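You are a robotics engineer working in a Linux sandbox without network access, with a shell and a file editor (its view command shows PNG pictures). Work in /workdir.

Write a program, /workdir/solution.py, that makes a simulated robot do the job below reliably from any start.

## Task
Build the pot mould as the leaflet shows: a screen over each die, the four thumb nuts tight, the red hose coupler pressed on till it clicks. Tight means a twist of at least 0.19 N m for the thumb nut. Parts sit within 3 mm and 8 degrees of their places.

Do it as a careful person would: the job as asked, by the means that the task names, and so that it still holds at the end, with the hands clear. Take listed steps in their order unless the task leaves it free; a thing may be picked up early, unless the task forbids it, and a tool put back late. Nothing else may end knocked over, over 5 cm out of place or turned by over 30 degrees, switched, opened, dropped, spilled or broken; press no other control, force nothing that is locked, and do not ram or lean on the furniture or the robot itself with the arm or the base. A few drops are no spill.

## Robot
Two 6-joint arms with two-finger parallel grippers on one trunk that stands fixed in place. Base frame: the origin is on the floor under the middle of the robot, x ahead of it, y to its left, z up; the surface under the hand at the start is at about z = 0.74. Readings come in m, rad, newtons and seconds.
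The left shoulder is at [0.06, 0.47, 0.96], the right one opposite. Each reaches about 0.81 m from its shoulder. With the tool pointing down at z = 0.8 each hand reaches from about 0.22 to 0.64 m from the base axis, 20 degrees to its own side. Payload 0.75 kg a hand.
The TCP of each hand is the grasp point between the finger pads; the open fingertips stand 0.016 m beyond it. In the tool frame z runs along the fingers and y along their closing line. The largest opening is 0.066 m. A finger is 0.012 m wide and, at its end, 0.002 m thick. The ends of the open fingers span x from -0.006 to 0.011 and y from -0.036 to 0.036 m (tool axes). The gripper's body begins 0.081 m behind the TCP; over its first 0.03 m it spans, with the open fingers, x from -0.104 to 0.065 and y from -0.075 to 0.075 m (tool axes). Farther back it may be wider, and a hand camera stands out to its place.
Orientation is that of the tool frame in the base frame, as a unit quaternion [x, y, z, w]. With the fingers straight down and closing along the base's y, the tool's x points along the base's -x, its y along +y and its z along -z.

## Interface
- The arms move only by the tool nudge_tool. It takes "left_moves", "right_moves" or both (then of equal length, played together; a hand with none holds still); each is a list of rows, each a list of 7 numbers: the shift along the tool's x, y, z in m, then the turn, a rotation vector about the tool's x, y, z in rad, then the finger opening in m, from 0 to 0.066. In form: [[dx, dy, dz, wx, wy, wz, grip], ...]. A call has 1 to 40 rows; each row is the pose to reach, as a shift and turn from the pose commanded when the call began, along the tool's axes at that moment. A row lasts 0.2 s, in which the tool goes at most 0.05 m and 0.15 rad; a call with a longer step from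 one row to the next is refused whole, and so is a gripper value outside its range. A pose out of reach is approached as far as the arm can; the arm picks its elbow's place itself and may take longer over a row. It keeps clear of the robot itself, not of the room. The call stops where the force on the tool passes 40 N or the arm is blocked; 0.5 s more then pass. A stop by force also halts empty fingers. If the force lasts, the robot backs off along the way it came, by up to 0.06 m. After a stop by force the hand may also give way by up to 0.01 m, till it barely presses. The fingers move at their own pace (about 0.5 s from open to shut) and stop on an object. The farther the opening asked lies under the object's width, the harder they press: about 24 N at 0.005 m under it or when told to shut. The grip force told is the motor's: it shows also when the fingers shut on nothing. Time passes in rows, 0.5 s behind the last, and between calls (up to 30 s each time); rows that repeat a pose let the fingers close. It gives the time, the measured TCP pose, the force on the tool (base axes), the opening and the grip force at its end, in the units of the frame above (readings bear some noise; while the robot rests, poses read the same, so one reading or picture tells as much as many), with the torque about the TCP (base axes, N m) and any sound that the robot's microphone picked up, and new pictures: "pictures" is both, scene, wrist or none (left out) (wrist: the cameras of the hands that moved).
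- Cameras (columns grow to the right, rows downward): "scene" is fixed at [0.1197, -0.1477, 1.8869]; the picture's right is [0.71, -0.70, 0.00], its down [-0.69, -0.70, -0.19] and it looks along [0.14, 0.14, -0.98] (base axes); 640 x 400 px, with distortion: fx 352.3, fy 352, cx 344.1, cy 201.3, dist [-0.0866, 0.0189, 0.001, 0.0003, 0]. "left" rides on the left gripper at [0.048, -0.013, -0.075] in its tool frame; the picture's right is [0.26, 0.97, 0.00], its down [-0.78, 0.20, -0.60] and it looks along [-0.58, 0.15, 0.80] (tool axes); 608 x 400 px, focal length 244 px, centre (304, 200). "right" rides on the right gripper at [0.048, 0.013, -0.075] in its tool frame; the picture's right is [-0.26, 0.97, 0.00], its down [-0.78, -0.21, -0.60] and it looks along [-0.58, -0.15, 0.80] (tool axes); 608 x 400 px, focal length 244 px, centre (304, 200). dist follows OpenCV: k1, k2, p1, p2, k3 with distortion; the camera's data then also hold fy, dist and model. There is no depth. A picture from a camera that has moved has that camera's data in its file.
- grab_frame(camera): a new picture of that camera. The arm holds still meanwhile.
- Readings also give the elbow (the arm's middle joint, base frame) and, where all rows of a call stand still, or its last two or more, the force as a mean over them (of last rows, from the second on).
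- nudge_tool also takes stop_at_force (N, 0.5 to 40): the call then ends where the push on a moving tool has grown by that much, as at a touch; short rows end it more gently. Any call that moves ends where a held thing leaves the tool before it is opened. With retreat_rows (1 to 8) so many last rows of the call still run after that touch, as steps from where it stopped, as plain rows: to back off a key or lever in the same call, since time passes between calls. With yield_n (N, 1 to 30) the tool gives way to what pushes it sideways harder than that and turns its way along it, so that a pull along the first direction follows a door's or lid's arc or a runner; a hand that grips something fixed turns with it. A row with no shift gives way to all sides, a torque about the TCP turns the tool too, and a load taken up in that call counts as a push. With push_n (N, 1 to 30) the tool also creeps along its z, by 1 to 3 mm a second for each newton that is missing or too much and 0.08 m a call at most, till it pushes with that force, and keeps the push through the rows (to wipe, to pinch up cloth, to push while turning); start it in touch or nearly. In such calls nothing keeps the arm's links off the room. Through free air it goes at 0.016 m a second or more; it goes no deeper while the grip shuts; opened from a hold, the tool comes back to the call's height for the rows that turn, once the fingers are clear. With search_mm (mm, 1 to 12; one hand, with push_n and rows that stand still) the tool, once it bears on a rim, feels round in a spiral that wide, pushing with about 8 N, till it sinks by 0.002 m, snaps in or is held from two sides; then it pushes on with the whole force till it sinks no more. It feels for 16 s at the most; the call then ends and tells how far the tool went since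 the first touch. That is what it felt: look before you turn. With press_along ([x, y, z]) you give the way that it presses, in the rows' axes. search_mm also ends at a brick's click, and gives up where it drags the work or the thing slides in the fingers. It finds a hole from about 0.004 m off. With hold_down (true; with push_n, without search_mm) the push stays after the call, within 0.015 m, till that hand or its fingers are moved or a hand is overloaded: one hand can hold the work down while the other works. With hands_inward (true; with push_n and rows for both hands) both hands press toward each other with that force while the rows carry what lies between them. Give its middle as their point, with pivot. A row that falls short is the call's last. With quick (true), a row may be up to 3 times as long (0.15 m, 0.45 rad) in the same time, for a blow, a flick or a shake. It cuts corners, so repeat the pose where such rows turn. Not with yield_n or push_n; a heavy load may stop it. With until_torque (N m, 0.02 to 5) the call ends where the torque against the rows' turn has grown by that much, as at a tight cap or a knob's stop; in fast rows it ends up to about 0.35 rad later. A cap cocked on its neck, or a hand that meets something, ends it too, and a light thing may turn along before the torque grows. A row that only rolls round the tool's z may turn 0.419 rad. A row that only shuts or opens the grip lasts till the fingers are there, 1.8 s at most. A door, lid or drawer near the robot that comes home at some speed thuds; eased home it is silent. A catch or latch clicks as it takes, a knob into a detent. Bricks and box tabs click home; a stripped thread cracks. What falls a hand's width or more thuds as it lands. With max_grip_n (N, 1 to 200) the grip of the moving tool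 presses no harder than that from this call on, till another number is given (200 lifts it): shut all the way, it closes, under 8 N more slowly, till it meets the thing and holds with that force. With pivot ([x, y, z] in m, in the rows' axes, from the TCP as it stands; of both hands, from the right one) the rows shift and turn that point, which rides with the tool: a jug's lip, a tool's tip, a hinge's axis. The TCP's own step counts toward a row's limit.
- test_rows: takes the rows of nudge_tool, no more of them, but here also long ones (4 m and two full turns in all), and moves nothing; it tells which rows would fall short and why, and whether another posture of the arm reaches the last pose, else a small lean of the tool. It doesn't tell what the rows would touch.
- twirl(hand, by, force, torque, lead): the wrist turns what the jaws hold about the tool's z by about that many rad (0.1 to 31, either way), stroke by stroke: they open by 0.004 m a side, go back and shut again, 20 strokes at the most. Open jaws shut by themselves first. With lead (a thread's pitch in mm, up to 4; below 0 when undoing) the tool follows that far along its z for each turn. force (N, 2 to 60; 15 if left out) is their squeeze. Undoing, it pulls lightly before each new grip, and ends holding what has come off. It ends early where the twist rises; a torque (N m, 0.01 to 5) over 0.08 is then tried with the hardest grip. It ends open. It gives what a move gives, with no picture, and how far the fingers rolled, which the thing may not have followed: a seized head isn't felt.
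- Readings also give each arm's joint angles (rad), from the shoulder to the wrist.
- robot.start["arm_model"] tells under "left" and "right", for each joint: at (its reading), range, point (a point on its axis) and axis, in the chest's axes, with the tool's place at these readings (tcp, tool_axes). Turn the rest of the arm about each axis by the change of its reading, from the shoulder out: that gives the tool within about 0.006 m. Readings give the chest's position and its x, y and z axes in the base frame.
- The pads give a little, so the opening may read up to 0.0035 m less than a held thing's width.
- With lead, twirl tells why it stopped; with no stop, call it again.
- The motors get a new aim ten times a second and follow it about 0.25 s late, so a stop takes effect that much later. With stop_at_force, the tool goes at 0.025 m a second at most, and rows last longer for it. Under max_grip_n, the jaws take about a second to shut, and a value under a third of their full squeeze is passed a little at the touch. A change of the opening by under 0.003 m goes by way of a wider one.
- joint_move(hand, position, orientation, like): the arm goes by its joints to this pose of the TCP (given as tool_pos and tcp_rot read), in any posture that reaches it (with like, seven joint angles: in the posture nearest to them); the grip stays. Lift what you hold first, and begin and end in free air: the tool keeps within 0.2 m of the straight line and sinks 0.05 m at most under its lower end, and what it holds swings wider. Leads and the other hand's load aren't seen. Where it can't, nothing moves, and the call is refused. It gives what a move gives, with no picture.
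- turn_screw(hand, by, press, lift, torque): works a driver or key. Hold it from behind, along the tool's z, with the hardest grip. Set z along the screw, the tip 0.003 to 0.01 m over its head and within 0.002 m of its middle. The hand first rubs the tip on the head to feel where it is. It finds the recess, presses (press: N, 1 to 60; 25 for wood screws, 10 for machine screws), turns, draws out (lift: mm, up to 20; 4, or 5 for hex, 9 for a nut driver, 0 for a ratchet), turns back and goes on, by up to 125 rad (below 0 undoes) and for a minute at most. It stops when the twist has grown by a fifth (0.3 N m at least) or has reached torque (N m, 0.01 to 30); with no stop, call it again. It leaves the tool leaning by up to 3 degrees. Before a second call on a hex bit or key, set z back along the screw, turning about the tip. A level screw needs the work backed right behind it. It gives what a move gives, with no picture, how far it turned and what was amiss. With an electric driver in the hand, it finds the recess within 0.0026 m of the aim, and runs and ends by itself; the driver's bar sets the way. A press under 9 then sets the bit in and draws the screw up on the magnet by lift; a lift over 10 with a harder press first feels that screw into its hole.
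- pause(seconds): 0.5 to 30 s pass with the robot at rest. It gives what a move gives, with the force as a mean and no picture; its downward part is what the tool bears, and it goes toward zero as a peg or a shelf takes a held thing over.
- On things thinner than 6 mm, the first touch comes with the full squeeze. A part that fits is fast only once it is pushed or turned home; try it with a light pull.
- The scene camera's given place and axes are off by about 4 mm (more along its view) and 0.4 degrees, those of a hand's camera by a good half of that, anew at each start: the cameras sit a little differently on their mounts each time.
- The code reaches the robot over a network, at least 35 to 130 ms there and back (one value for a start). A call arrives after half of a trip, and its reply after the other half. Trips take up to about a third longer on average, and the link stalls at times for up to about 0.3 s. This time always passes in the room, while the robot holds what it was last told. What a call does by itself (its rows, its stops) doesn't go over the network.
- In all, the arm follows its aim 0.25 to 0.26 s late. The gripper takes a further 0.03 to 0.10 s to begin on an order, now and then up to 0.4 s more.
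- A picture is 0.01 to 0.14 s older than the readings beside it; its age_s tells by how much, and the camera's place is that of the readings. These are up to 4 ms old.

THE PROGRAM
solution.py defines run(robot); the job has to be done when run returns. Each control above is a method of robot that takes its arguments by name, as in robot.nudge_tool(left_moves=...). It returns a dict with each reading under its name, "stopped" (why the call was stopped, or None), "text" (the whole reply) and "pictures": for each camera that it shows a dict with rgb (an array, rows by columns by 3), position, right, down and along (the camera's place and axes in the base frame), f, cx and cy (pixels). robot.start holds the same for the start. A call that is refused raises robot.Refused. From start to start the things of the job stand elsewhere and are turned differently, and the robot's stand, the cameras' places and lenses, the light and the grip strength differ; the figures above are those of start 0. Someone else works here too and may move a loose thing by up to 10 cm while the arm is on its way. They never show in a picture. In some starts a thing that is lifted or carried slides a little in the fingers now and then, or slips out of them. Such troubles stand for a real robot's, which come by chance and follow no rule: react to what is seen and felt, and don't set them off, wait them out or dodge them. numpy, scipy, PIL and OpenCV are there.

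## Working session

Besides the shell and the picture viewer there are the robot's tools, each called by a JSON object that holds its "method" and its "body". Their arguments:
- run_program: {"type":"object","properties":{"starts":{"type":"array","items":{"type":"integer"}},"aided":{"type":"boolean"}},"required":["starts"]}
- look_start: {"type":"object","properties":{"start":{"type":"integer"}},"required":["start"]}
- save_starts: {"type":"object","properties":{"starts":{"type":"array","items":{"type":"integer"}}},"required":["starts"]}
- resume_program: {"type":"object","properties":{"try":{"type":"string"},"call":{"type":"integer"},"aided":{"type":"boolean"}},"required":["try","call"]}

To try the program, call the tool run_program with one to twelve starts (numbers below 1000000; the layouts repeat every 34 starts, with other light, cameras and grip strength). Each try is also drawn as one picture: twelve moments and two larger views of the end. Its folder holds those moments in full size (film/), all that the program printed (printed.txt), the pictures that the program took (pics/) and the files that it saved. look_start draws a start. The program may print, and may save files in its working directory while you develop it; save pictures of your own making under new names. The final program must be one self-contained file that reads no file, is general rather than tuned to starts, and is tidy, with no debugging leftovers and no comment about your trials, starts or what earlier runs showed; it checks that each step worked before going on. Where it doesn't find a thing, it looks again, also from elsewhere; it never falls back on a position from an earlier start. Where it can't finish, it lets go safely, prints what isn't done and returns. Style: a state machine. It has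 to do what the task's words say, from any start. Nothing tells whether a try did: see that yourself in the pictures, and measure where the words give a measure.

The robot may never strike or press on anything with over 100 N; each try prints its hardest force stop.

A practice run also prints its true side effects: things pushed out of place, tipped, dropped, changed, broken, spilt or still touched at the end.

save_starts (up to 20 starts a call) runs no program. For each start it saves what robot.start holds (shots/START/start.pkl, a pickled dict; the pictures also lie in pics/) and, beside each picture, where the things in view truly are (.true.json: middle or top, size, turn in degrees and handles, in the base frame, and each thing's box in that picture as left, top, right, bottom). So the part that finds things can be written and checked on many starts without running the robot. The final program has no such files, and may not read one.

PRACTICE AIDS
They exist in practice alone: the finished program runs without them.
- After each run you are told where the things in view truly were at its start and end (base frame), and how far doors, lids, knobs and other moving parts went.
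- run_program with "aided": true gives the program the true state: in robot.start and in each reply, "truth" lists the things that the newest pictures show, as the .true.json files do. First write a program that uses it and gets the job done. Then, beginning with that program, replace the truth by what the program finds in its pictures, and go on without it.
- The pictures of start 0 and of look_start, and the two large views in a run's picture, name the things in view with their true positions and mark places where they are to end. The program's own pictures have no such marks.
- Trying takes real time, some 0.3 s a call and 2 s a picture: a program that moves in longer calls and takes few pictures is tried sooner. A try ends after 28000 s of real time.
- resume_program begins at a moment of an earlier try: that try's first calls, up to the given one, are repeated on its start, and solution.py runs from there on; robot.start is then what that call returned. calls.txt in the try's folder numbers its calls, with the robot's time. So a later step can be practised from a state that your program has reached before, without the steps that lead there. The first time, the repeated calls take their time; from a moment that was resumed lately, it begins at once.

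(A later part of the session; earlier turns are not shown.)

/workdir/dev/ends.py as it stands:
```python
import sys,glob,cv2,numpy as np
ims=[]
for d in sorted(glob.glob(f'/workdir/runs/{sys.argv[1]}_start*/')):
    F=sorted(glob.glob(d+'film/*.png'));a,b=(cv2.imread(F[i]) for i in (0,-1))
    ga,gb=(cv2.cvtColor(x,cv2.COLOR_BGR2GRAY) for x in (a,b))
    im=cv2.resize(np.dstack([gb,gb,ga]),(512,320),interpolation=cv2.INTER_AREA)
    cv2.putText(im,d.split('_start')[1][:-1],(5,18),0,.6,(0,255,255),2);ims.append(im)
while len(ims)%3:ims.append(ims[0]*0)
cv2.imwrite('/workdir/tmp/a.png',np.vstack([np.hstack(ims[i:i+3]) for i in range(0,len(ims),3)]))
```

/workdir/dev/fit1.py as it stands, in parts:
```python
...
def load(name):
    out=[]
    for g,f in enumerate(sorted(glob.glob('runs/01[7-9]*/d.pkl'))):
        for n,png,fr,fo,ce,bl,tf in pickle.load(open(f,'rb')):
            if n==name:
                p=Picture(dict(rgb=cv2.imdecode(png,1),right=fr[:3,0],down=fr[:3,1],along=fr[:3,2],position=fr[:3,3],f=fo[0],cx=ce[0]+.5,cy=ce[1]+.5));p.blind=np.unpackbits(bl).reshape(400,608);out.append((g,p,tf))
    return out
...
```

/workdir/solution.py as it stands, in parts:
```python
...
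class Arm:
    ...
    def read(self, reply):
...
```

{"method": "run_program", "body": {"starts": [314,315,317,318,320,323,325,326,327,329,331,336]}}

```text
start 314: the program ran to its end; ended at 2313 s after 1489 calls; force stops 0; side effects: none; picture: runs/043_start314/film.png
truly, at the start (base frame, m): round die middle [0.361, 0.224, 0.757], turned -70.0 degrees; round screen middle [0.409, -0.408, 0.758], turned 179.0 degrees; round die middle [0.446, 0.396, 0.757], turned -153.0 degrees; round die middle [0.333, 0.31, 0.757], turned -175.0 degrees; round screen middle [0.609, -0.339, 0.758], turned 91.0 degrees; round-hole clamp bar middle [0.645, 0.238, 0.745], turned 114.0 degrees; square die middle [0.609, 0.044, 0.757], turned 142.0 degrees; square screen middle [0.335, -0.261, 0.758], turned 123.0 degrees; square die middle [0.471, 0.28, 0.757], turned -38.0 degrees; square screen middle [0.321, -0.418, 0.758], turned -152.0 degrees; square die middle [0.428, 0.205, 0.757], turned 117.0 degrees; square screen middle [0.441, -0.56, 0.758], turned -99.0 degrees; square-hole clamp bar middle [0.535, -0.395, 0.745], turned -90.0 degrees; thumb nut middle [0.595, -0.121, 0.754], turned 113.0 degrees; thumb nut middle [0.381, -0.114, 0.754], turned -31.0 degrees; thumb nut middle [0.377, 0.104, 0.754], turned -96.0 degrees
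truly, at the end (base frame, m): round screen middle [0.527, -0.13, 0.79], turned 134.0 degrees; round screen middle [0.528, -0.07, 0.79], turned -41.0 degrees; round screen middle [0.528, -0.009, 0.79], turned 92.0 degrees; round-hole clamp bar middle [0.527, -0.07, 0.779], turned 90.0 degrees; square screen middle [0.463, -0.069, 0.79], turned 180.0 degrees; square screen middle [0.464, -0.129, 0.79], turned -90.0 degrees; square screen middle [0.463, -0.009, 0.79], turned 90.0 degrees; square-hole clamp bar middle [0.464, -0.07, 0.779], turned -90.0 degrees; thumb nut middle [0.527, 0.046, 0.798], turned 105.0 degrees; thumb nut middle [0.527, -0.186, 0.798], turned -98.0 degrees; thumb nut middle [0.463, 0.046, 0.798], turned -85.0 degrees; thumb nut middle [0.463, -0.186, 0.798], turned 48.0 degrees; hose coupler middle [0.589, -0.07, 0.787], turned -137.0 degrees
grasp, round die: it is not as it seemed from above
The mould is built.

start 315: the program ran to its end; ended at 2276 s after 1452 calls; force stops 0; side effects: none; picture: runs/043_start315/film.png
truly, at the start (base frame, m): round die middle [0.497, 0.499, 0.757], turned -20.0 degrees; round screen middle [0.613, -0.246, 0.758], turned 99.0 degrees; round die middle [0.463, 0.245, 0.757], turned -20.0 degrees; round screen middle [0.343, -0.07, 0.758], turned -163.0 degrees; round die middle [0.327, 0.302, 0.757], turned 138.0 degrees; round screen middle [0.444, -0.453, 0.758], turned 93.0 degrees; round-hole clamp bar middle [0.622, 0.363, 0.745], turned 70.0 degrees; square die middle [0.384, 0.184, 0.757], turned 37.0 degrees; square screen middle [0.352, -0.51, 0.758], turned 171.0 degrees; square die middle [0.44, 0.389, 0.757], turned 115.0 degrees; square screen middle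 [0.688, -0.285, 0.758], turned 12.0 degrees; square die middle [0.337, 0.021, 0.757], turned 7.0 degrees; square screen middle [0.408, -0.18, 0.758], turned 142.0 degrees; square-hole clamp bar middle [0.535, -0.345, 0.745], turned -90.0 degrees; thumb nut middle [0.699, 0.16, 0.754], turned -29.0 degrees; thumb nut middle [0.317, -0.247, 0.754], turned -125.0 degrees
truly, at the end (base frame, m): round screen middle [0.527, 0.041, 0.79], turned 98.0 degrees; round screen middle [0.527, -0.02, 0.79], turned -178.0 degrees; round screen middle [0.528, -0.08, 0.79], turned -164.0 degrees; round-hole clamp bar middle [0.527, -0.02, 0.779], turned 90.0 degrees; square screen middle [0.462, 0.04, 0.79], turned -180.0 degrees; square screen middle [0.463, -0.019, 0.79], turned 90.0 degrees; square screen middle [0.463, -0.08, 0.79], turned 180.0 degrees; square-hole clamp bar middle [0.463, -0.019, 0.779], turned -90.0 degrees; thumb nut middle [0.463, 0.096, 0.798], turned -56.0 degrees; thumb nut middle [0.463, -0.136, 0.798], turned -154.0 degrees; thumb nut middle [0.527, 0.096, 0.798], turned -88.0 degrees; thumb nut middle [0.527, -0.136, 0.798], turned 17.0 degrees; hose coupler middle [0.589, -0.02, 0.787], turned 109.0 degrees
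carry, square die: it has slipped in the fingers or out of them
put_back, round-hole bar: the left arm fell short: stopped in row 1 (left hand): the held thing left the tool; the commanded pose is now the measured one
The mould is built.

start 317: the program ran to its end; ended at 2270 s after 1438 calls; force stops 0; side effects: none; picture: runs/043_start317/film.png
truly, at the start (base frame, m): round die middle [0.624, 0.103, 0.757], turned 57.0 degrees; round screen middle [0.493, -0.342, 0.758], turned -89.0 degrees; round die middle [0.329, -0.035, 0.757], turned 129.0 degrees; round screen middle [0.375, -0.348, 0.758], turned 173.0 degrees; round die middle [0.435, 0.513, 0.757], turned 150.0 degrees; round screen middle [0.341, -0.167, 0.758], turned 95.0 degrees; round-hole clamp bar middle [0.619, 0.384, 0.745], turned -47.0 degrees; square die middle [0.431, 0.25, 0.757], turned 116.0 degrees; square screen middle [0.49, -0.229, 0.758], turned -175.0 degrees; square die middle [0.371, 0.131, 0.757], turned 175.0 degrees; square screen middle [0.317, -0.467, 0.758], turned -100.0 degrees; square die middle [0.572, 0.185, 0.757], turned -26.0 degrees; square screen middle [0.409, -0.5, 0.758], turned 59.0 degrees; square-hole clamp bar middle [0.594, -0.351, 0.745], turned 79.0 degrees; thumb nut middle [0.312, 0.117, 0.754], turned -41.0 degrees; thumb nut middle [0.381, 0.039, 0.754], turned -39.0 degrees
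truly, at the end (base frame, m): round screen middle [0.527, -0.019, 0.79], turned -14.0 degrees; round screen middle [0.527, -0.08, 0.79], turned -82.0 degrees; round screen middle [0.527, 0.04, 0.79], turned 65.0 degrees; round-hole clamp bar middle [0.526, -0.019, 0.779], turned -90.0 degrees; square screen middle [0.463, -0.02, 0.79], turned -89.0 degrees; square screen middle [0.463, -0.08, 0.79], turned 0.0 degrees; square screen middle [0.463, 0.04, 0.79], turned 90.0 degrees; square-hole clamp bar middle [0.462, -0.019, 0.779], turned 90.0 degrees; thumb nut middle [0.463, -0.136, 0.798], turned -29.0 degrees; thumb nut middle [0.527, -0.136, 0.798], turned -39.0 degrees; thumb nut middle [0.463, 0.096, 0.798], turned -132.0 degrees; thumb nut middle [0.527, 0.096, 0.798], turned -133.0 degrees; hose coupler middle [0.589, -0.02, 0.787], turned -101.0 degrees
grasp, round die: it is not as it seemed from above
The mould is built.

start 318: the program ran to its end; ended at 2123 s after 1402 calls; force stops 0; side effects: none; picture: runs/043_start318/film.png
truly, at the start (base frame, m): round die middle [0.368, 0.129, 0.757], turned -51.0 degrees; round screen middle [0.632, -0.183, 0.758], turned 146.0 degrees; round die middle [0.307, 0.214, 0.757], turned 44.0 degrees; round screen middle [0.412, -0.341, 0.758], turned -95.0 degrees; round die middle [0.428, 0.277, 0.757], turned 75.0 degrees; round screen middle [0.334, -0.506, 0.758], turned 144.0 degrees; round-hole clamp bar middle [0.612, 0.411, 0.745], turned 43.0 degrees; square die middle [0.332, 0.471, 0.757], turned -16.0 degrees; square screen middle [0.387, 0.022, 0.758], turned 108.0 degrees; square die middle [0.439, 0.394, 0.757], turned -56.0 degrees; square screen middle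 [0.333, -0.412, 0.758], turned -112.0 degrees; square die middle [0.46, 0.179, 0.757], turned -14.0 degrees; square screen middle [0.641, -0.307, 0.758], turned 83.0 degrees; square-hole clamp bar middle [0.535, -0.345, 0.745], turned -90.0 degrees; thumb nut middle [0.387, 0.191, 0.754], turned 31.0 degrees; thumb nut middle [0.337, 0.402, 0.754], turned 70.0 degrees
truly, at the end (base frame, m): round screen middle [0.526, -0.021, 0.79], turned 146.0 degrees; round screen middle [0.526, -0.08, 0.79], turned -159.0 degrees; round screen middle [0.527, 0.04, 0.79], turned 114.0 degrees; round-hole clamp bar middle [0.526, -0.019, 0.779], turned -90.0 degrees; square screen middle [0.463, 0.04, 0.79], turned 180.0 degrees; square screen middle [0.463, -0.08, 0.79], turned -90.0 degrees; square screen middle [0.463, -0.02, 0.79], turned 90.0 degrees; square-hole clamp bar middle [0.463, -0.019, 0.779], turned -90.0 degrees; thumb nut middle [0.527, 0.096, 0.798], turned -70.0 degrees; thumb nut middle [0.463, -0.136, 0.798], turned -58.0 degrees; thumb nut middle [0.463, 0.096, 0.798], turned 116.0 degrees; thumb nut middle [0.527, -0.136, 0.798], turned -63.0 degrees; hose coupler middle [0.589, -0.02, 0.787], turned -102.0 degrees
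carry, thumb nut: the left arm fell short: stopped in row 13 (left hand): the held thing left the tool; the commanded pose is now the measured one
The mould is built.

start 320: the program ran to its end; ended at 2084 s after 1356 calls; force stops 0; side effects: none; picture: runs/043_start320/film.png
truly, at the start (base frame, m): round die middle [0.346, -0.054, 0.757], turned 178.0 degrees; round screen middle [0.324, -0.352, 0.758], turned -127.0 degrees; round die middle [0.303, 0.102, 0.757], turned 111.0 degrees; round screen middle [0.662, -0.282, 0.758], turned 144.0 degrees; round die middle [0.358, 0.311, 0.757], turned -115.0 degrees; round screen middle [0.634, -0.369, 0.758], turned -132.0 degrees; round-hole clamp bar middle [0.611, 0.345, 0.745], turned -83.0 degrees; square die middle [0.42, 0.52, 0.757], turned 159.0 degrees; square screen middle [0.378, 0.059, 0.758], turned -173.0 degrees; square die middle [0.618, 0.155, 0.757], turned 159.0 degrees; square screen middle [0.626, -0.098, 0.758], turned -64.0 degrees; square die middle [0.395, 0.177, 0.757], turned 155.0 degrees; square screen middle [0.32, -0.216, 0.758], turned 17.0 degrees; square-hole clamp bar middle [0.535, -0.345, 0.745], turned -90.0 degrees; thumb nut middle [0.388, -0.005, 0.754], turned 92.0 degrees; thumb nut middle [0.317, 0.229, 0.754], turned -99.0 degrees
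truly, at the end (base frame, m): round screen middle [0.526, -0.08, 0.79], turned 145.0 degrees; round screen middle [0.527, -0.02, 0.79], turned 173.0 degrees; round screen middle [0.527, 0.041, 0.79], turned -117.0 degrees; round-hole clamp bar middle [0.526, -0.02, 0.779], turned -90.0 degrees; square screen middle [0.462, 0.04, 0.79], turned 180.0 degrees; square screen middle [0.463, -0.079, 0.79], turned -90.0 degrees; square screen middle [0.462, -0.02, 0.79], turned 0.0 degrees; square-hole clamp bar middle [0.462, -0.019, 0.779], turned -90.0 degrees; thumb nut middle [0.527, 0.096, 0.798], turned 45.0 degrees; thumb nut middle [0.463, 0.096, 0.798], turned -79.0 degrees; thumb nut middle [0.527, -0.136, 0.798], turned 97.0 degrees; thumb nut middle [0.463, -0.136, 0.798], turned 64.0 degrees; hose coupler middle [0.589, -0.02, 0.787], turned -38.0 degrees
The mould is built.

start 323: the program ran to its end; ended at 2125 s after 1425 calls; force stops 0; side effects: none; picture: runs/043_start323/film.png
truly, at the start (base frame, m): round die middle [0.671, 0.3, 0.757], turned -121.0 degrees; round screen middle [0.326, 0.035, 0.758], turned -3.0 degrees; round die middle [0.384, 0.505, 0.757], turned -148.0 degrees; round screen middle [0.442, -0.37, 0.758], turned -82.0 degrees; round die middle [0.443, 0.311, 0.757], turned -54.0 degrees; round screen middle [0.619, -0.208, 0.758], turned 171.0 degrees; round-hole clamp bar middle [0.525, 0.433, 0.745], turned -92.0 degrees; square die middle [0.364, 0.385, 0.757], turned -122.0 degrees; square screen middle [0.386, -0.086, 0.758], turned -122.0 degrees; square die middle [0.338, 0.258, 0.757], turned 9.0 degrees; square screen middle [0.322, -0.217, 0.758], turned 110.0 degrees; square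 die middle [0.626, 0.412, 0.757], turned -64.0 degrees; square screen middle [0.451, -0.198, 0.758], turned 98.0 degrees; square-hole clamp bar middle [0.535, -0.282, 0.745], turned -86.0 degrees; thumb nut middle [0.346, 0.127, 0.754], turned -178.0 degrees; thumb nut middle [0.395, 0.239, 0.754], turned -162.0 degrees
truly, at the end (base frame, m): round screen middle [0.527, 0.02, 0.79], turned -33.0 degrees; round screen middle [0.527, 0.141, 0.79], turned -98.0 degrees; round screen middle [0.528, 0.081, 0.79], turned -115.0 degrees; round-hole clamp bar middle [0.528, 0.081, 0.779], turned -90.0 degrees; square screen middle [0.463, 0.02, 0.79], turned 180.0 degrees; square screen middle [0.463, 0.14, 0.79], turned 0.0 degrees; square screen middle [0.463, 0.079, 0.79], turned 90.0 degrees; square-hole clamp bar middle [0.464, 0.08, 0.779], turned -90.0 degrees; thumb nut middle [0.463, -0.036, 0.798], turned 85.0 degrees; thumb nut middle [0.527, 0.196, 0.798], turned -90.0 degrees; thumb nut middle [0.463, 0.196, 0.798], turned -35.0 degrees; thumb nut middle [0.527, -0.036, 0.798], turned -115.0 degrees; hose coupler middle [0.589, 0.08, 0.787], turned 142.0 degrees
The mould is built.

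start 325: the program ran to its end; ended at 2216 s after 1535 calls; force stops 0; side effects: none; picture: runs/043_start325/film.png
truly, at the start (base frame, m): round die middle [0.664, 0.252, 0.757], turned -48.0 degrees; round screen middle [0.37, -0.033, 0.758], turned 75.0 degrees; round die middle [0.321, 0.265, 0.757], turned -165.0 degrees; round screen middle [0.415, -0.435, 0.758], turned 125.0 degrees; round die middle [0.406, 0.407, 0.757], turned -117.0 degrees; round screen middle [0.313, -0.453, 0.758], turned -92.0 degrees; round-hole clamp bar middle [0.6, 0.512, 0.745], turned -88.0 degrees; square die middle [0.319, 0.198, 0.757], turned -19.0 degrees; square screen middle [0.342, -0.118, 0.758], turned 11.0 degrees; square die middle [0.462, 0.304, 0.757], turned -140.0 degrees; square screen middle [0.322, -0.199, 0.758], turned 176.0 degrees; square die middle [0.4, 0.151, 0.757], turned 1.0 degrees; square screen middle [0.406, -0.357, 0.758], turned -4.0 degrees; square-hole clamp bar middle [0.577, -0.208, 0.745], turned -112.0 degrees; thumb nut middle [0.591, -0.036, 0.754], turned 117.0 degrees; thumb nut middle [0.306, 0.108, 0.754], turned -85.0 degrees
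truly, at the end (base frame, m): round screen middle [0.528, 0.02, 0.79], turned 60.0 degrees; round screen middle [0.528, 0.08, 0.79], turned 126.0 degrees; round screen middle [0.527, 0.14, 0.79], turned 13.0 degrees; round-hole clamp bar middle [0.528, 0.081, 0.779], turned 90.0 degrees; square screen middle [0.463, 0.02, 0.79], turned 90.0 degrees; square screen middle [0.464, 0.139, 0.79], turned -180.0 degrees; square screen middle [0.464, 0.08, 0.79], turned 0.0 degrees; square-hole clamp bar middle [0.464, 0.08, 0.779], turned -90.0 degrees; thumb nut middle [0.463, -0.036, 0.798], turned -79.0 degrees; thumb nut middle [0.527, -0.036, 0.798], turned 159.0 degrees; thumb nut middle [0.463, 0.196, 0.798], turned 135.0 degrees; thumb nut middle [0.527, 0.196, 0.798], turned 63.0 degrees; hose coupler middle [0.589, 0.08, 0.787], turned -40.0 degrees
grasp, round die: it is not as it seemed from above
The mould is built.

start 326: the program ran to its end; ended at 2419 s after 1609 calls; force stops 0; side effects: none; picture: runs/043_start326/film.png
truly, at the start (base frame, m): round die middle [0.365, 0.397, 0.757], turned 152.0 degrees; round screen middle [0.474, -0.346, 0.758], turned 38.0 degrees; round die middle [0.382, 0.305, 0.757], turned -19.0 degrees; round screen middle [0.412, -0.061, 0.758], turned 116.0 degrees; round die middle [0.496, 0.304, 0.757], turned -79.0 degrees; round screen middle [0.494, -0.166, 0.758], turned -6.0 degrees; round-hole clamp bar middle [0.568, 0.382, 0.745], turned -87.0 degrees; square die middle [0.701, 0.104, 0.757], turned 104.0 degrees; square screen middle [0.385, -0.29, 0.758], turned -140.0 degrees; square die middle [0.454, 0.505, 0.757], turned -55.0 degrees; square screen middle [0.481,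 -0.246, 0.758], turned 122.0 degrees; square die middle [0.398, 0.077, 0.757], turned -38.0 degrees; square screen middle [0.446, -0.429, 0.758], turned 23.0 degrees; square-hole clamp bar middle [0.652, -0.276, 0.745], turned 44.0 degrees; thumb nut middle [0.494, 0.366, 0.754], turned 28.0 degrees; thumb nut middle [0.644, 0.259, 0.754], turned -51.0 degrees
truly, at the end (base frame, m): round screen middle [0.577, 0.09, 0.79], turned 143.0 degrees; round screen middle [0.577, 0.03, 0.79], turned 101.0 degrees; round screen middle [0.577, -0.03, 0.79], turned 53.0 degrees; round-hole clamp bar middle [0.578, 0.029, 0.779], turned -90.0 degrees; square screen middle [0.514, -0.03, 0.79], turned -89.0 degrees; square screen middle [0.514, 0.03, 0.79], turned -90.0 degrees; square screen middle [0.513, 0.091, 0.79], turned -180.0 degrees; square-hole clamp bar middle [0.514, 0.03, 0.779], turned 90.0 degrees; thumb nut middle [0.513, 0.146, 0.798], turned 24.0 degrees; thumb nut middle [0.577, 0.146, 0.798], turned -58.0 degrees; thumb nut middle [0.577, -0.086, 0.798], turned -56.0 degrees; thumb nut middle [0.513, -0.086, 0.797], turned -138.0 degrees; hose coupler middle [0.639, 0.03, 0.787], turned -2.0 degrees
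grasp, round die: it is not as it seemed from above
grasp, square screen: the right arm fell short: stopped in row 7 (right hand): the held thing left the tool; the commanded pose is now the measured one
The mould is built.

start 327: the program ran to its end; ended at 2316 s after 1499 calls; force stops 0; side effects: none; picture: runs/043_start327/film.png
truly, at the start (base frame, m): round die middle [0.342, 0.082, 0.757], turned -28.0 degrees; round screen middle [0.399, -0.245, 0.758], turned -138.0 degrees; round die middle [0.393, 0.255, 0.757], turned 155.0 degrees; round screen middle [0.608, -0.428, 0.758], turned 102.0 degrees; round die middle [0.348, 0.36, 0.757], turned 36.0 degrees; round screen middle [0.468, -0.439, 0.758], turned -97.0 degrees; round-hole clamp bar middle [0.602, 0.431, 0.745], turned 83.0 degrees; square die middle [0.529, 0.245, 0.757], turned -82.0 degrees; square screen middle [0.308, -0.264, 0.758], turned 73.0 degrees; square die middle [0.539, 0.174, 0.757], turned 153.0 degrees; square screen middle [0.454, -0.351, 0.758], turned -137.0 degrees; square die middle [0.471, 0.38, 0.757], turned -98.0 degrees; square screen middle [0.366, -0.403, 0.758], turned 27.0 degrees; square-hole clamp bar middle [0.642, -0.307, 0.745], turned 180.0 degrees; thumb nut middle [0.597, 0.226, 0.754], turned -116.0 degrees; thumb nut middle [0.547, -0.177, 0.754], turned 89.0 degrees
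truly, at the end (base frame, m): round screen middle [0.526, -0.081, 0.79], turned 177.0 degrees; round screen middle [0.527, -0.019, 0.79], turned 162.0 degrees; round screen middle [0.528, 0.041, 0.79], turned -97.0 degrees; round-hole clamp bar middle [0.526, -0.019, 0.779], turned -90.0 degrees; square screen middle [0.462, 0.04, 0.79], turned -180.0 degrees; square screen middle [0.462, -0.02, 0.79], turned 0.0 degrees; square screen middle [0.462, -0.08, 0.79], turned 90.0 degrees; square-hole clamp bar middle [0.462, -0.02, 0.779], turned -90.0 degrees; thumb nut middle [0.527, 0.096, 0.798], turned -161.0 degrees; thumb nut middle [0.463, -0.136, 0.798], turned 78.0 degrees; thumb nut middle [0.527, -0.136, 0.798], turned -73.0 degrees; thumb nut middle [0.463, 0.096, 0.798], turned -77.0 degrees; hose coupler middle [0.589, -0.02, 0.787], turned -175.0 degrees
carry, square die: the left arm fell short: stopped in row 12 (left hand): the held thing left the tool; the commanded pose is now the measured one
The mould is built.

start 329: the program ran to its end; ended at 2370 s after 1652 calls; force stops 0; side effects: none; picture: runs/043_start329/film.png
truly, at the start (base frame, m): round die middle [0.439, 0.165, 0.757], turned -69.0 degrees; round screen middle [0.463, -0.258, 0.758], turned 62.0 degrees; round die middle [0.745, 0.232, 0.757], turned 50.0 degrees; round screen middle [0.561, -0.566, 0.758], turned -75.0 degrees; round die middle [0.432, 0.324, 0.757], turned -2.0 degrees; round screen middle [0.668, -0.453, 0.758], turned 56.0 degrees; round-hole clamp bar middle [0.533, 0.455, 0.745], turned 169.0 degrees; square die middle [0.445, 0.233, 0.757], turned 47.0 degrees; square screen middle [0.392, -0.337, 0.758], turned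 99.0 degrees; square die middle [0.397, 0.007, 0.757], turned 105.0 degrees; square screen middle [0.482, -0.378, 0.758], turned -131.0 degrees; square die middle [0.549, 0.138, 0.757], turned 52.0 degrees; square screen middle [0.371, -0.225, 0.758], turned 35.0 degrees; square-hole clamp bar middle [0.586, -0.39, 0.745], turned -91.0 degrees; thumb nut middle [0.403, -0.063, 0.754], turned 178.0 degrees; thumb nut middle [0.556, 0.257, 0.754], turned 159.0 degrees
truly, at the end (base frame, m): round screen middle [0.578, -0.13, 0.79], turned 143.0 degrees; round screen middle [0.577, -0.069, 0.79], turned 30.0 degrees; round screen middle [0.576, -0.009, 0.79], turned 56.0 degrees; round-hole clamp bar middle [0.576, -0.069, 0.779], turned 90.0 degrees; square screen middle [0.512, -0.07, 0.79], turned 0.0 degrees; square screen middle [0.512, -0.01, 0.79], turned 0.0 degrees; square screen middle [0.513, -0.13, 0.79], turned 0.0 degrees; square-hole clamp bar middle [0.512, -0.069, 0.779], turned -90.0 degrees; thumb nut middle [0.577, 0.046, 0.798], turned 71.0 degrees; thumb nut middle [0.513, -0.186, 0.798], turned -152.0 degrees; thumb nut middle [0.577, -0.186, 0.798], turned -172.0 degrees; thumb nut middle [0.513, 0.046, 0.798], turned -48.0 degrees; hose coupler middle [0.639, -0.07, 0.787], turned 147.0 degrees
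The mould is built.

start 331: the program ran to its end; ended at 2004 s after 1283 calls; force stops 0; side effects: none; picture: runs/043_start331/film.png
truly, at the start (base frame, m): round die middle [0.289, 0.242, 0.757], turned -159.0 degrees; round screen middle [0.442, -0.258, 0.758], turned -93.0 degrees; round die middle [0.304, 0.337, 0.757], turned 162.0 degrees; round screen middle [0.51, -0.335, 0.758], turned -109.0 degrees; round die middle [0.316, 0.07, 0.757], turned 157.0 degrees; round screen middle [0.39, -0.364, 0.758], turned 172.0 degrees; round-hole clamp bar middle [0.446, 0.3, 0.745], turned -95.0 degrees; square die middle [0.535, 0.285, 0.757], turned -16.0 degrees; square screen middle [0.515, -0.215, 0.758], turned -94.0 degrees; square die middle [0.536, 0.179, 0.757], turned -69.0 degrees; square screen middle [0.334, -0.285, 0.758], turned 9.0 degrees; square die middle [0.315, -0.127, 0.757], turned -74.0 degrees; square screen middle [0.305, -0.447, 0.758], turned 144.0 degrees; square-hole clamp bar middle [0.665, -0.361, 0.745], turned 86.0 degrees; thumb nut middle [0.632, 0.034, 0.754], turned 9.0 degrees; thumb nut middle [0.288, -0.016, 0.754], turned -136.0 degrees
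truly, at the end (base frame, m): round screen middle [0.477, -0.019, 0.79], turned -17.0 degrees; round screen middle [0.477, 0.04, 0.79], turned -24.0 degrees; round screen middle [0.476, -0.081, 0.79], turned -81.0 degrees; round-hole clamp bar middle [0.477, -0.02, 0.779], turned -90.0 degrees; square screen middle [0.413, -0.02, 0.79], turned 0.0 degrees; square screen middle [0.413, 0.04, 0.79], turned 0.0 degrees; square screen middle [0.413, -0.08, 0.79], turned -90.0 degrees; square-hole clamp bar middle [0.412, -0.019, 0.779], turned -90.0 degrees; thumb nut middle [0.413, -0.136, 0.798], turned -33.0 degrees; thumb nut middle [0.477, 0.096, 0.798], turned -103.0 degrees; thumb nut middle [0.413, 0.096, 0.798], turned -111.0 degrees; thumb nut middle [0.477, -0.136, 0.798], turned -61.0 degrees; hose coupler middle [0.539, -0.02, 0.787], turned 104.0 degrees
grasp, round die: it is not as it seemed from above
The mould is built.

start 336: the program ran to its end; ended at 2166 s after 1442 calls; force stops 0; side effects: none; picture: runs/043_start336/film.png
truly, at the start (base frame, m): round die middle [0.466, 0.261, 0.757], turned 74.0 degrees; round screen middle [0.64, -0.127, 0.758], turned -51.0 degrees; round die middle [0.55, 0.168, 0.757], turned 69.0 degrees; round screen middle [0.476, -0.523, 0.758], turned 91.0 degrees; round die middle [0.384, 0.118, 0.757], turned -28.0 degrees; round screen middle [0.388, -0.469, 0.758], turned 50.0 degrees; round-hole clamp bar middle [0.663, 0.386, 0.745], turned -15.0 degrees; square die middle [0.316, 0.369, 0.757], turned -96.0 degrees; square screen middle [0.322, -0.122, 0.758], turned 125.0 degrees; square die middle [0.409, 0.4, 0.757], turned 81.0 degrees; square screen middle [0.321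, -0.215, 0.758], turned 148.0 degrees; square die middle [0.635, 0.172, 0.757], turned -126.0 degrees; square screen middle [0.707, -0.28, 0.758], turned -105.0 degrees; square-hole clamp bar middle [0.536, -0.35, 0.745], turned -92.0 degrees; thumb nut middle [0.367, -0.054, 0.754], turned 117.0 degrees; thumb nut middle [0.313, 0.008, 0.754], turned -138.0 degrees
truly, at the end (base frame, m): round screen middle [0.527, 0.04, 0.79], turned -35.0 degrees; round screen middle [0.527, -0.02, 0.79], turned -165.0 degrees; round screen middle [0.527, -0.08, 0.79], turned 154.0 degrees; round-hole clamp bar middle [0.526, -0.021, 0.779], turned -90.0 degrees; square screen middle [0.463, -0.02, 0.79], turned 90.0 degrees; square screen middle [0.463, -0.08, 0.79], turned -90.0 degrees; square screen middle [0.463, 0.04, 0.79], turned 0.0 degrees; square-hole clamp bar middle [0.462, -0.02, 0.779], turned -90.0 degrees; thumb nut middle [0.527, 0.096, 0.798], turned 97.0 degrees; thumb nut middle [0.527, -0.136, 0.798], turned -92.0 degrees; thumb nut middle [0.463, 0.096, 0.798], turned -94.0 degrees; thumb nut middle [0.463, -0.136, 0.798], turned -163.0 degrees; hose coupler middle [0.589, -0.02, 0.787], turned 99.0 degrees
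carry, round die: the left arm fell short: stopped in row 12 (left hand): the held thing left the tool; the commanded pose is now the measured one
carry, round screen: it has slipped in the fingers or out of them
grasp, round-hole bar: the left arm fell short: stopped in row 7 (left hand): the held thing left the tool; the commanded pose is now the measured one
The mould is built.
```

```bash
cd /workdir && OMP_NUM_THREADS=1 python3 dev/ends.py 043 && cat dev/pics.py dev/show.py | head -50; grep -vn "nudge_tool$\|pause$\|grab_frame$" runs/043_start315/calls.txt | head -60; ls runs/043_start315/pics | wc -l
```

```text
import sys,glob,os
d=f'/workdir/runs/{sys.argv[1]}_start{sys.argv[2]}/'
calls=[(int(l.split()[0]),l.split()[1]) for l in open(d+'calls.txt') if 'grab_frame' in l]
P=sorted([p for p in glob.glob(d+'pics/*.png') if '/000_' not in p],key=lambda p:int(os.path.basename(p).split('_')[0]))
for (c,t),p in zip(calls,P):
    if int(sys.argv[3])<=c<=int(sys.argv[4]): print(*((c,t) if len(sys.argv)>5 else ()),p)
import sys,cv2,numpy as np
# usage: show.py out cols scale rot files...
out,cols,sc,rot=sys.argv[1],int(sys.argv[2]),float(sys.argv[3]),int(sys.argv[4])
ims=[]
for f in sys.argv[5:]:
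    im=cv2.imread(f)
    if rot: im=im[::-1,::-1]
    im=cv2.resize(im,None,fx=sc,fy=sc,interpolation=cv2.INTER_CUBIC if sc>1 else cv2.INTER_AREA)
    cv2.putText(im,f.split('/')[-1][:-4],(5,16),0,0.55,(0,255,255),1)
    ims.append(im)
h=max(i.shape[0] for i in ims);w=max(i.shape[1] for i in ims)
ims=[np.pad(i,((0,h-i.shape[0]),(0,w-i.shape[1]),(0,0))) for i in ims]
while len(ims)%cols: ims.append(ims[0]*0)
cv2.imwrite(out,np.vstack([np.hstack(ims[i:i+cols]) for i in range(0,len(ims),cols)]))
1:1 0.8 s joint_move
3:3 6.8 s joint_move
7:7 25.4 s joint_move
26:26 64.7 s joint_move
118:118 195.2 s joint_move
159:159 256.1 s joint_move
235:235 343.5 s joint_move
237:237 350.5 s joint_move
329:329 468.5 s joint_move
368:368 516.7 s joint_move
447:447 614.9 s joint_move
544:544 732.6 s joint_move
546:546 739.2 s joint_move
563:563 761.4 s joint_move
605:605 829.5 s joint_move
683:683 930.5 s joint_move
837:837 1191.4 s joint_move
840:840 1200.3 s joint_move
987:987 1453.5 s joint_move
989:989 1459.9 s joint_move
1104:1104 1676.3 s joint_move
1107:1107 1685.2 s joint_move
1228:1228 1915.3 s joint_move
1230:1230 1922.0 s joint_move
1265:1265 1981.5 s joint_move
1282:1282 2010.3 s joint_move
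1322:1322 2083.9 s joint_move
1341:1341 2115.6 s joint_move
1359:1359 2145.6 s joint_move
1376:1376 2174.5 s joint_move
1395:1395 2205.0 s joint_move
436
```

View /workdir/tmp/a.png

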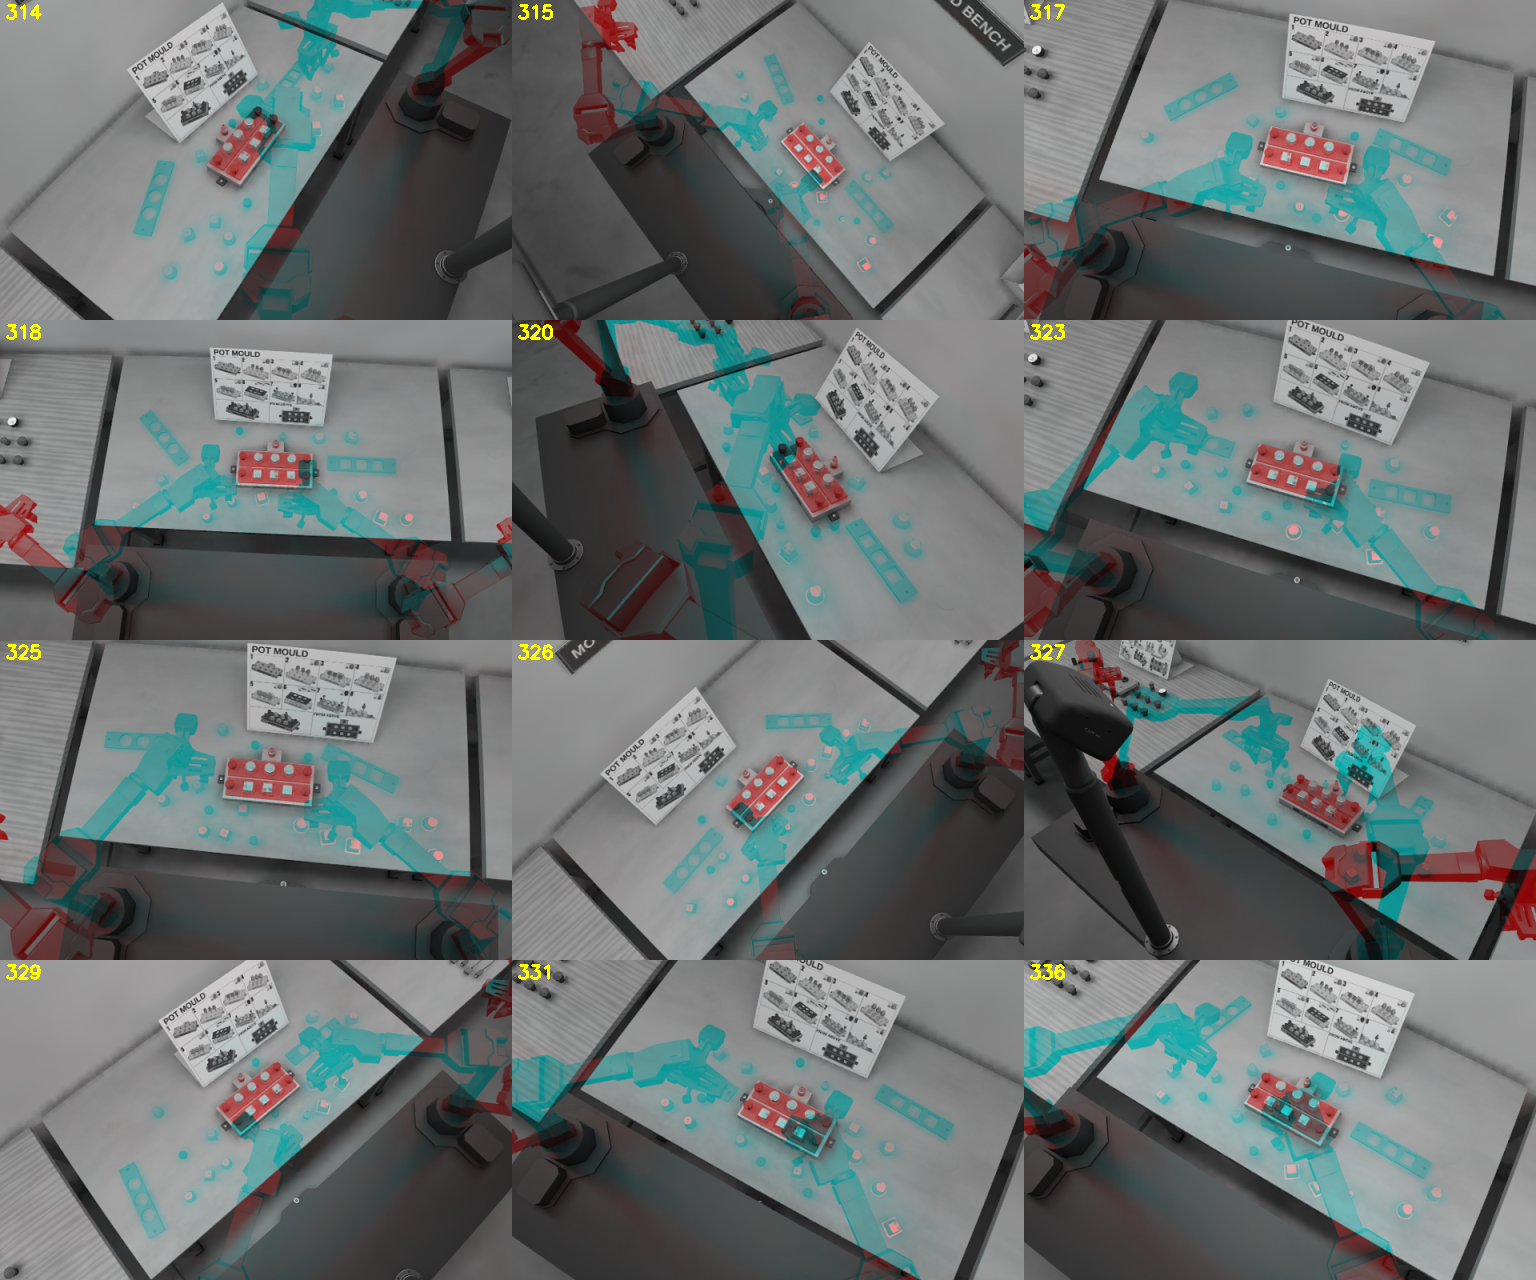

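```bash
cd /workdir && sed -n 528,550p runs/043_start315/calls.txt | tr '\n' ';'; python3 dev/show.py tmp/a.png 3 0.7 0 $(python3 dev/pics.py 043 315 530 556 | head -6); python3 dev/pics.py 043 315 530 556 1
```

```text
528 716.7 s nudge_tool;529 717.5 s nudge_tool;530 718.6 s pause;531 718.8 s grab_frame;532 719.8 s nudge_tool;533 720.8 s nudge_tool;534 721.7 s nudge_tool;535 722.5 s nudge_tool;536 723.4 s nudge_tool;537 724.4 s nudge_tool;538 726.4 s nudge_tool;539 727.3 s nudge_tool;540 728.3 s nudge_tool;541 729.8 s nudge_tool;542 730.9 s pause;543 731.1 s grab_frame;544 732.6 s joint_move;545 738.3 s nudge_tool;546 739.2 s joint_move;547 744.3 s nudge_tool;548 745.4 s pause;549 745.5 s grab_frame;550 746.8 s nudge_tool;531 718.8 /workdir/runs/043_start315/pics/579_right.png
543 731.1 /workdir/runs/043_start315/pics/592_right.png
549 745.5 /workdir/runs/043_start315/pics/598_left.png
553 750.4 /workdir/runs/043_start315/pics/602_left.png
```

View /workdir/tmp/a.png

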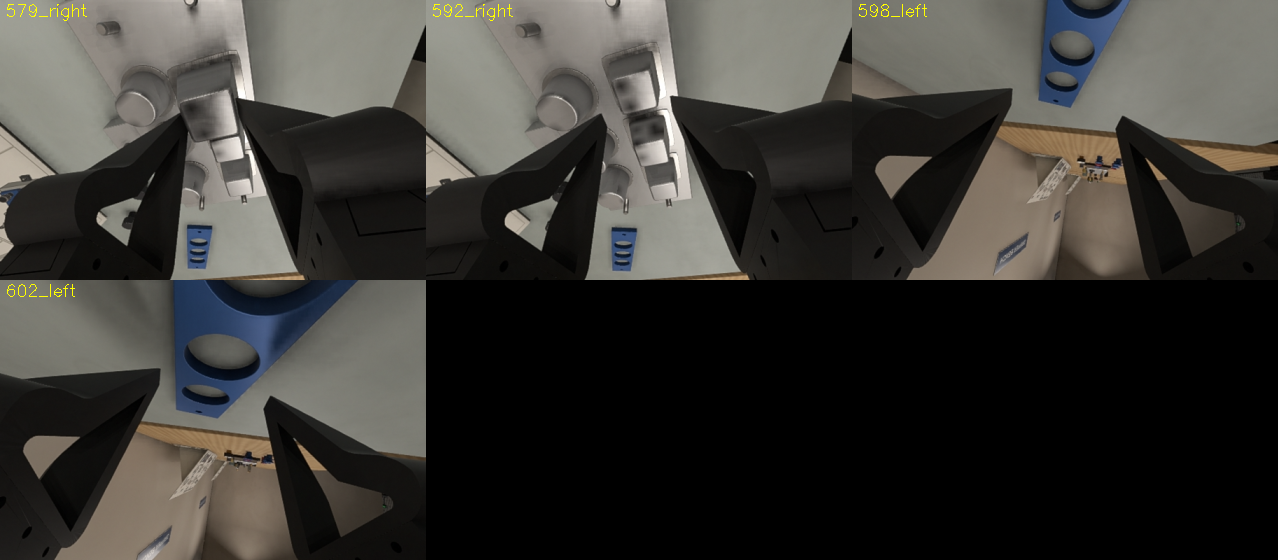

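```bash
cd /workdir && sed -n 553,575p runs/043_start315/calls.txt | tr '\n' ';'; python3 dev/show.py tmp/a.png 3 0.7 0 $(python3 dev/pics.py 043 315 555 590 | head -6); python3 dev/pics.py 043 315 555 590 1 | head -6
```

```text
553 750.4 s grab_frame;554 751.3 s nudge_tool;555 752.4 s nudge_tool;556 754.0 s nudge_tool;557 756.0 s nudge_tool;558 757.1 s pause;559 757.3 s grab_frame;560 758.4 s nudge_tool;561 759.5 s pause;562 760.5 s nudge_tool;563 761.4 s joint_move;564 765.3 s nudge_tool;565 766.4 s pause;566 766.5 s grab_frame;567 776.3 s nudge_tool;568 777.4 s pause;569 777.6 s grab_frame;570 784.8 s nudge_tool;571 787.1 s nudge_tool;572 788.2 s pause;573 788.3 s grab_frame;574 789.4 s nudge_tool;575 790.6 s nudge_tool;559 757.3 /workdir/runs/043_start315/pics/608_left.png
566 766.5 /workdir/runs/043_start315/pics/615_left.png
569 777.6 /workdir/runs/043_start315/pics/619_left.png
573 788.3 /workdir/runs/043_start315/pics/623_left.png
580 796.0 /workdir/runs/043_start315/pics/630_left.png
583 801.6 /workdir/runs/043_start315/pics/633_left.png
```

View /workdir/tmp/a.png

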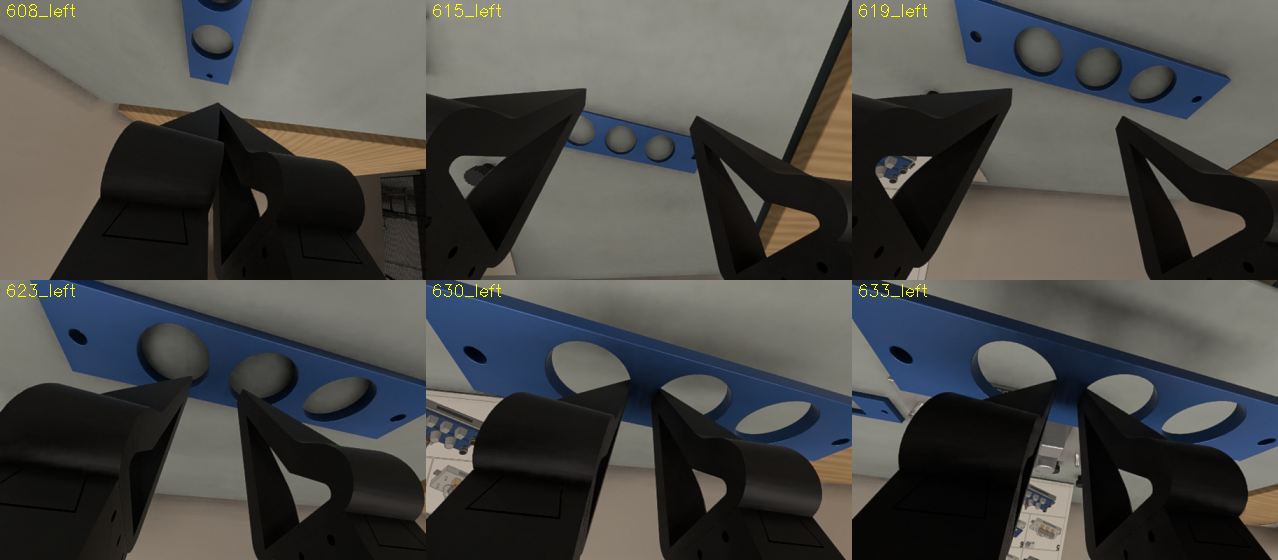

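```bash
cd /workdir && grep joint_move runs/041_start260/calls.txt | head -12 | tr '\n' ';'; python3 - <<'EOF'
import glob,os,json,numpy as np
d='/workdir/runs/041_start260/'
calls=[(int(l.split()[0]),l.split()[1]) for l in open(d+'calls.txt') if 'grab_frame' in l]
P=sorted([p for p in glob.glob(d+'pics/*.png') if '/000_' not in p],key=lambda p:int(os.path.basename(p).split('_')[0]))
print()
for (c,t),p in zip(calls,P):
    if 400<=c<=560:
        D=json.load(open(p[:-3]+'json'));print(c,os.path.basename(p)[:-4],np.round(D['position'],2),end=' | ')
EOF
```

```text
1 0.8 s joint_move;3 6.0 s joint_move;7 23.8 s joint_move;26 61.1 s joint_move;119 174.5 s joint_move;200 269.4 s joint_move;288 364.0 s joint_move;307 388.8 s joint_move;377 475.9 s joint_move;409 517.5 s joint_move;495 623.0 s joint_move;535 681.3 s joint_move;
406 449_left [0.47 0.17 0.91] | 412 455_right [ 0.45 -0.28  0.9 ] | 416 459_right [ 0.45 -0.26  0.86] | 424 468_right [ 0.44 -0.26  0.92] | 427 471_right [ 0.45 -0.06  0.92] | 431 475_right [ 0.45 -0.06  0.9 ] | 443 487_right [ 0.45 -0.06  0.89] | 447 491_right [ 0.44 -0.56  0.88] | 452 497_right [ 0.45 -0.51  0.84] | 458 503_right [ 0.45 -0.51  0.9 ] | 461 506_right [ 0.45 -0.01  0.9 ] | 467 512_right [ 0.45 -0.01  0.88] | 479 524_right [ 0.45 -0.01  0.88] | 483 529_right [ 0.33 -0.41  0.93] | 488 534_right [ 0.33 -0.41  0.89] | 498 544_right [ 0.38 -0.36  0.93] | 502 549_right [ 0.45 -0.33  0.91] | 507 554_right [ 0.45 -0.34  0.87] | 514 561_right [ 0.45 -0.34  0.94] | 517 564_right [ 0.31 -0.    0.94] | 521 568_right [0.31 0.   0.85] | 532 580_right [ 0.31 -0.    0.88] | 538 586_left [0.31 0.09 0.91] | 542 590_left [0.32 0.08 0.88] | 548 596_left [0.32 0.08 0.94] | 551 599_left [0.4  0.13 0.94] | 555 604_left [0.4  0.13 0.92] | 
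```

```bash
cd /workdir && sed -n 486,499p runs/041_start260/calls.txt | tr '\n' ';'; python3 dev/show.py tmp/a.png 3 0.7 0 $(python3 dev/pics.py 041 260 483 514 | head -6)
```

```text
486 610.4 s nudge_tool;487 611.4 s pause;488 611.5 s grab_frame;489 612.4 s nudge_tool;490 613.7 s nudge_tool;491 615.0 s nudge_tool;492 616.0 s pause;493 617.0 s nudge_tool;494 618.5 s nudge_tool;495 623.0 s joint_move;496 626.0 s nudge_tool;497 627.1 s pause;498 627.1 s grab_frame;499 630.0 s pause;
```

View /workdir/tmp/a.png

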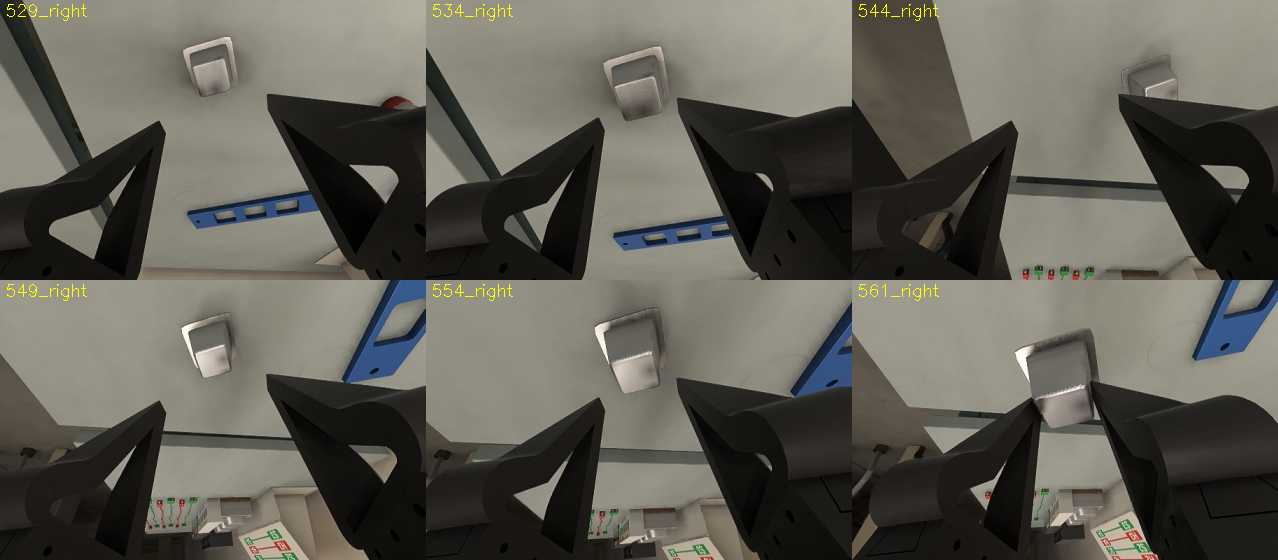

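```bash
cd /workdir && cmp solution.py dev/good_041.py && cmp solution.py runs/043_start336/solution.py && python3 -c "import ast;ast.parse(open('solution.py').read())" && echo "final file is the tested one"; grep -c "open(\|truth\|pickle" solution.py; cat runs/041_start*/printed.txt runs/043_start*/printed.txt | sed 's/^[a-z_]*, [a-z -]*: //; s/.*the held thing left the tool.*/left the tool/' | sort | uniq -c; grep -l "left the tool\|slipped" runs/04[13]_start*/printed.txt | wc -l
```

```text
final file is the tested one
0
     24 The mould is built.
      1 it does not go down to its seat
      2 it has slipped in the fingers or out of them
      9 it is not as it seemed from above
      1 it is not where it was
      9 left the tool
      1 the fingers did not close on it
7
```

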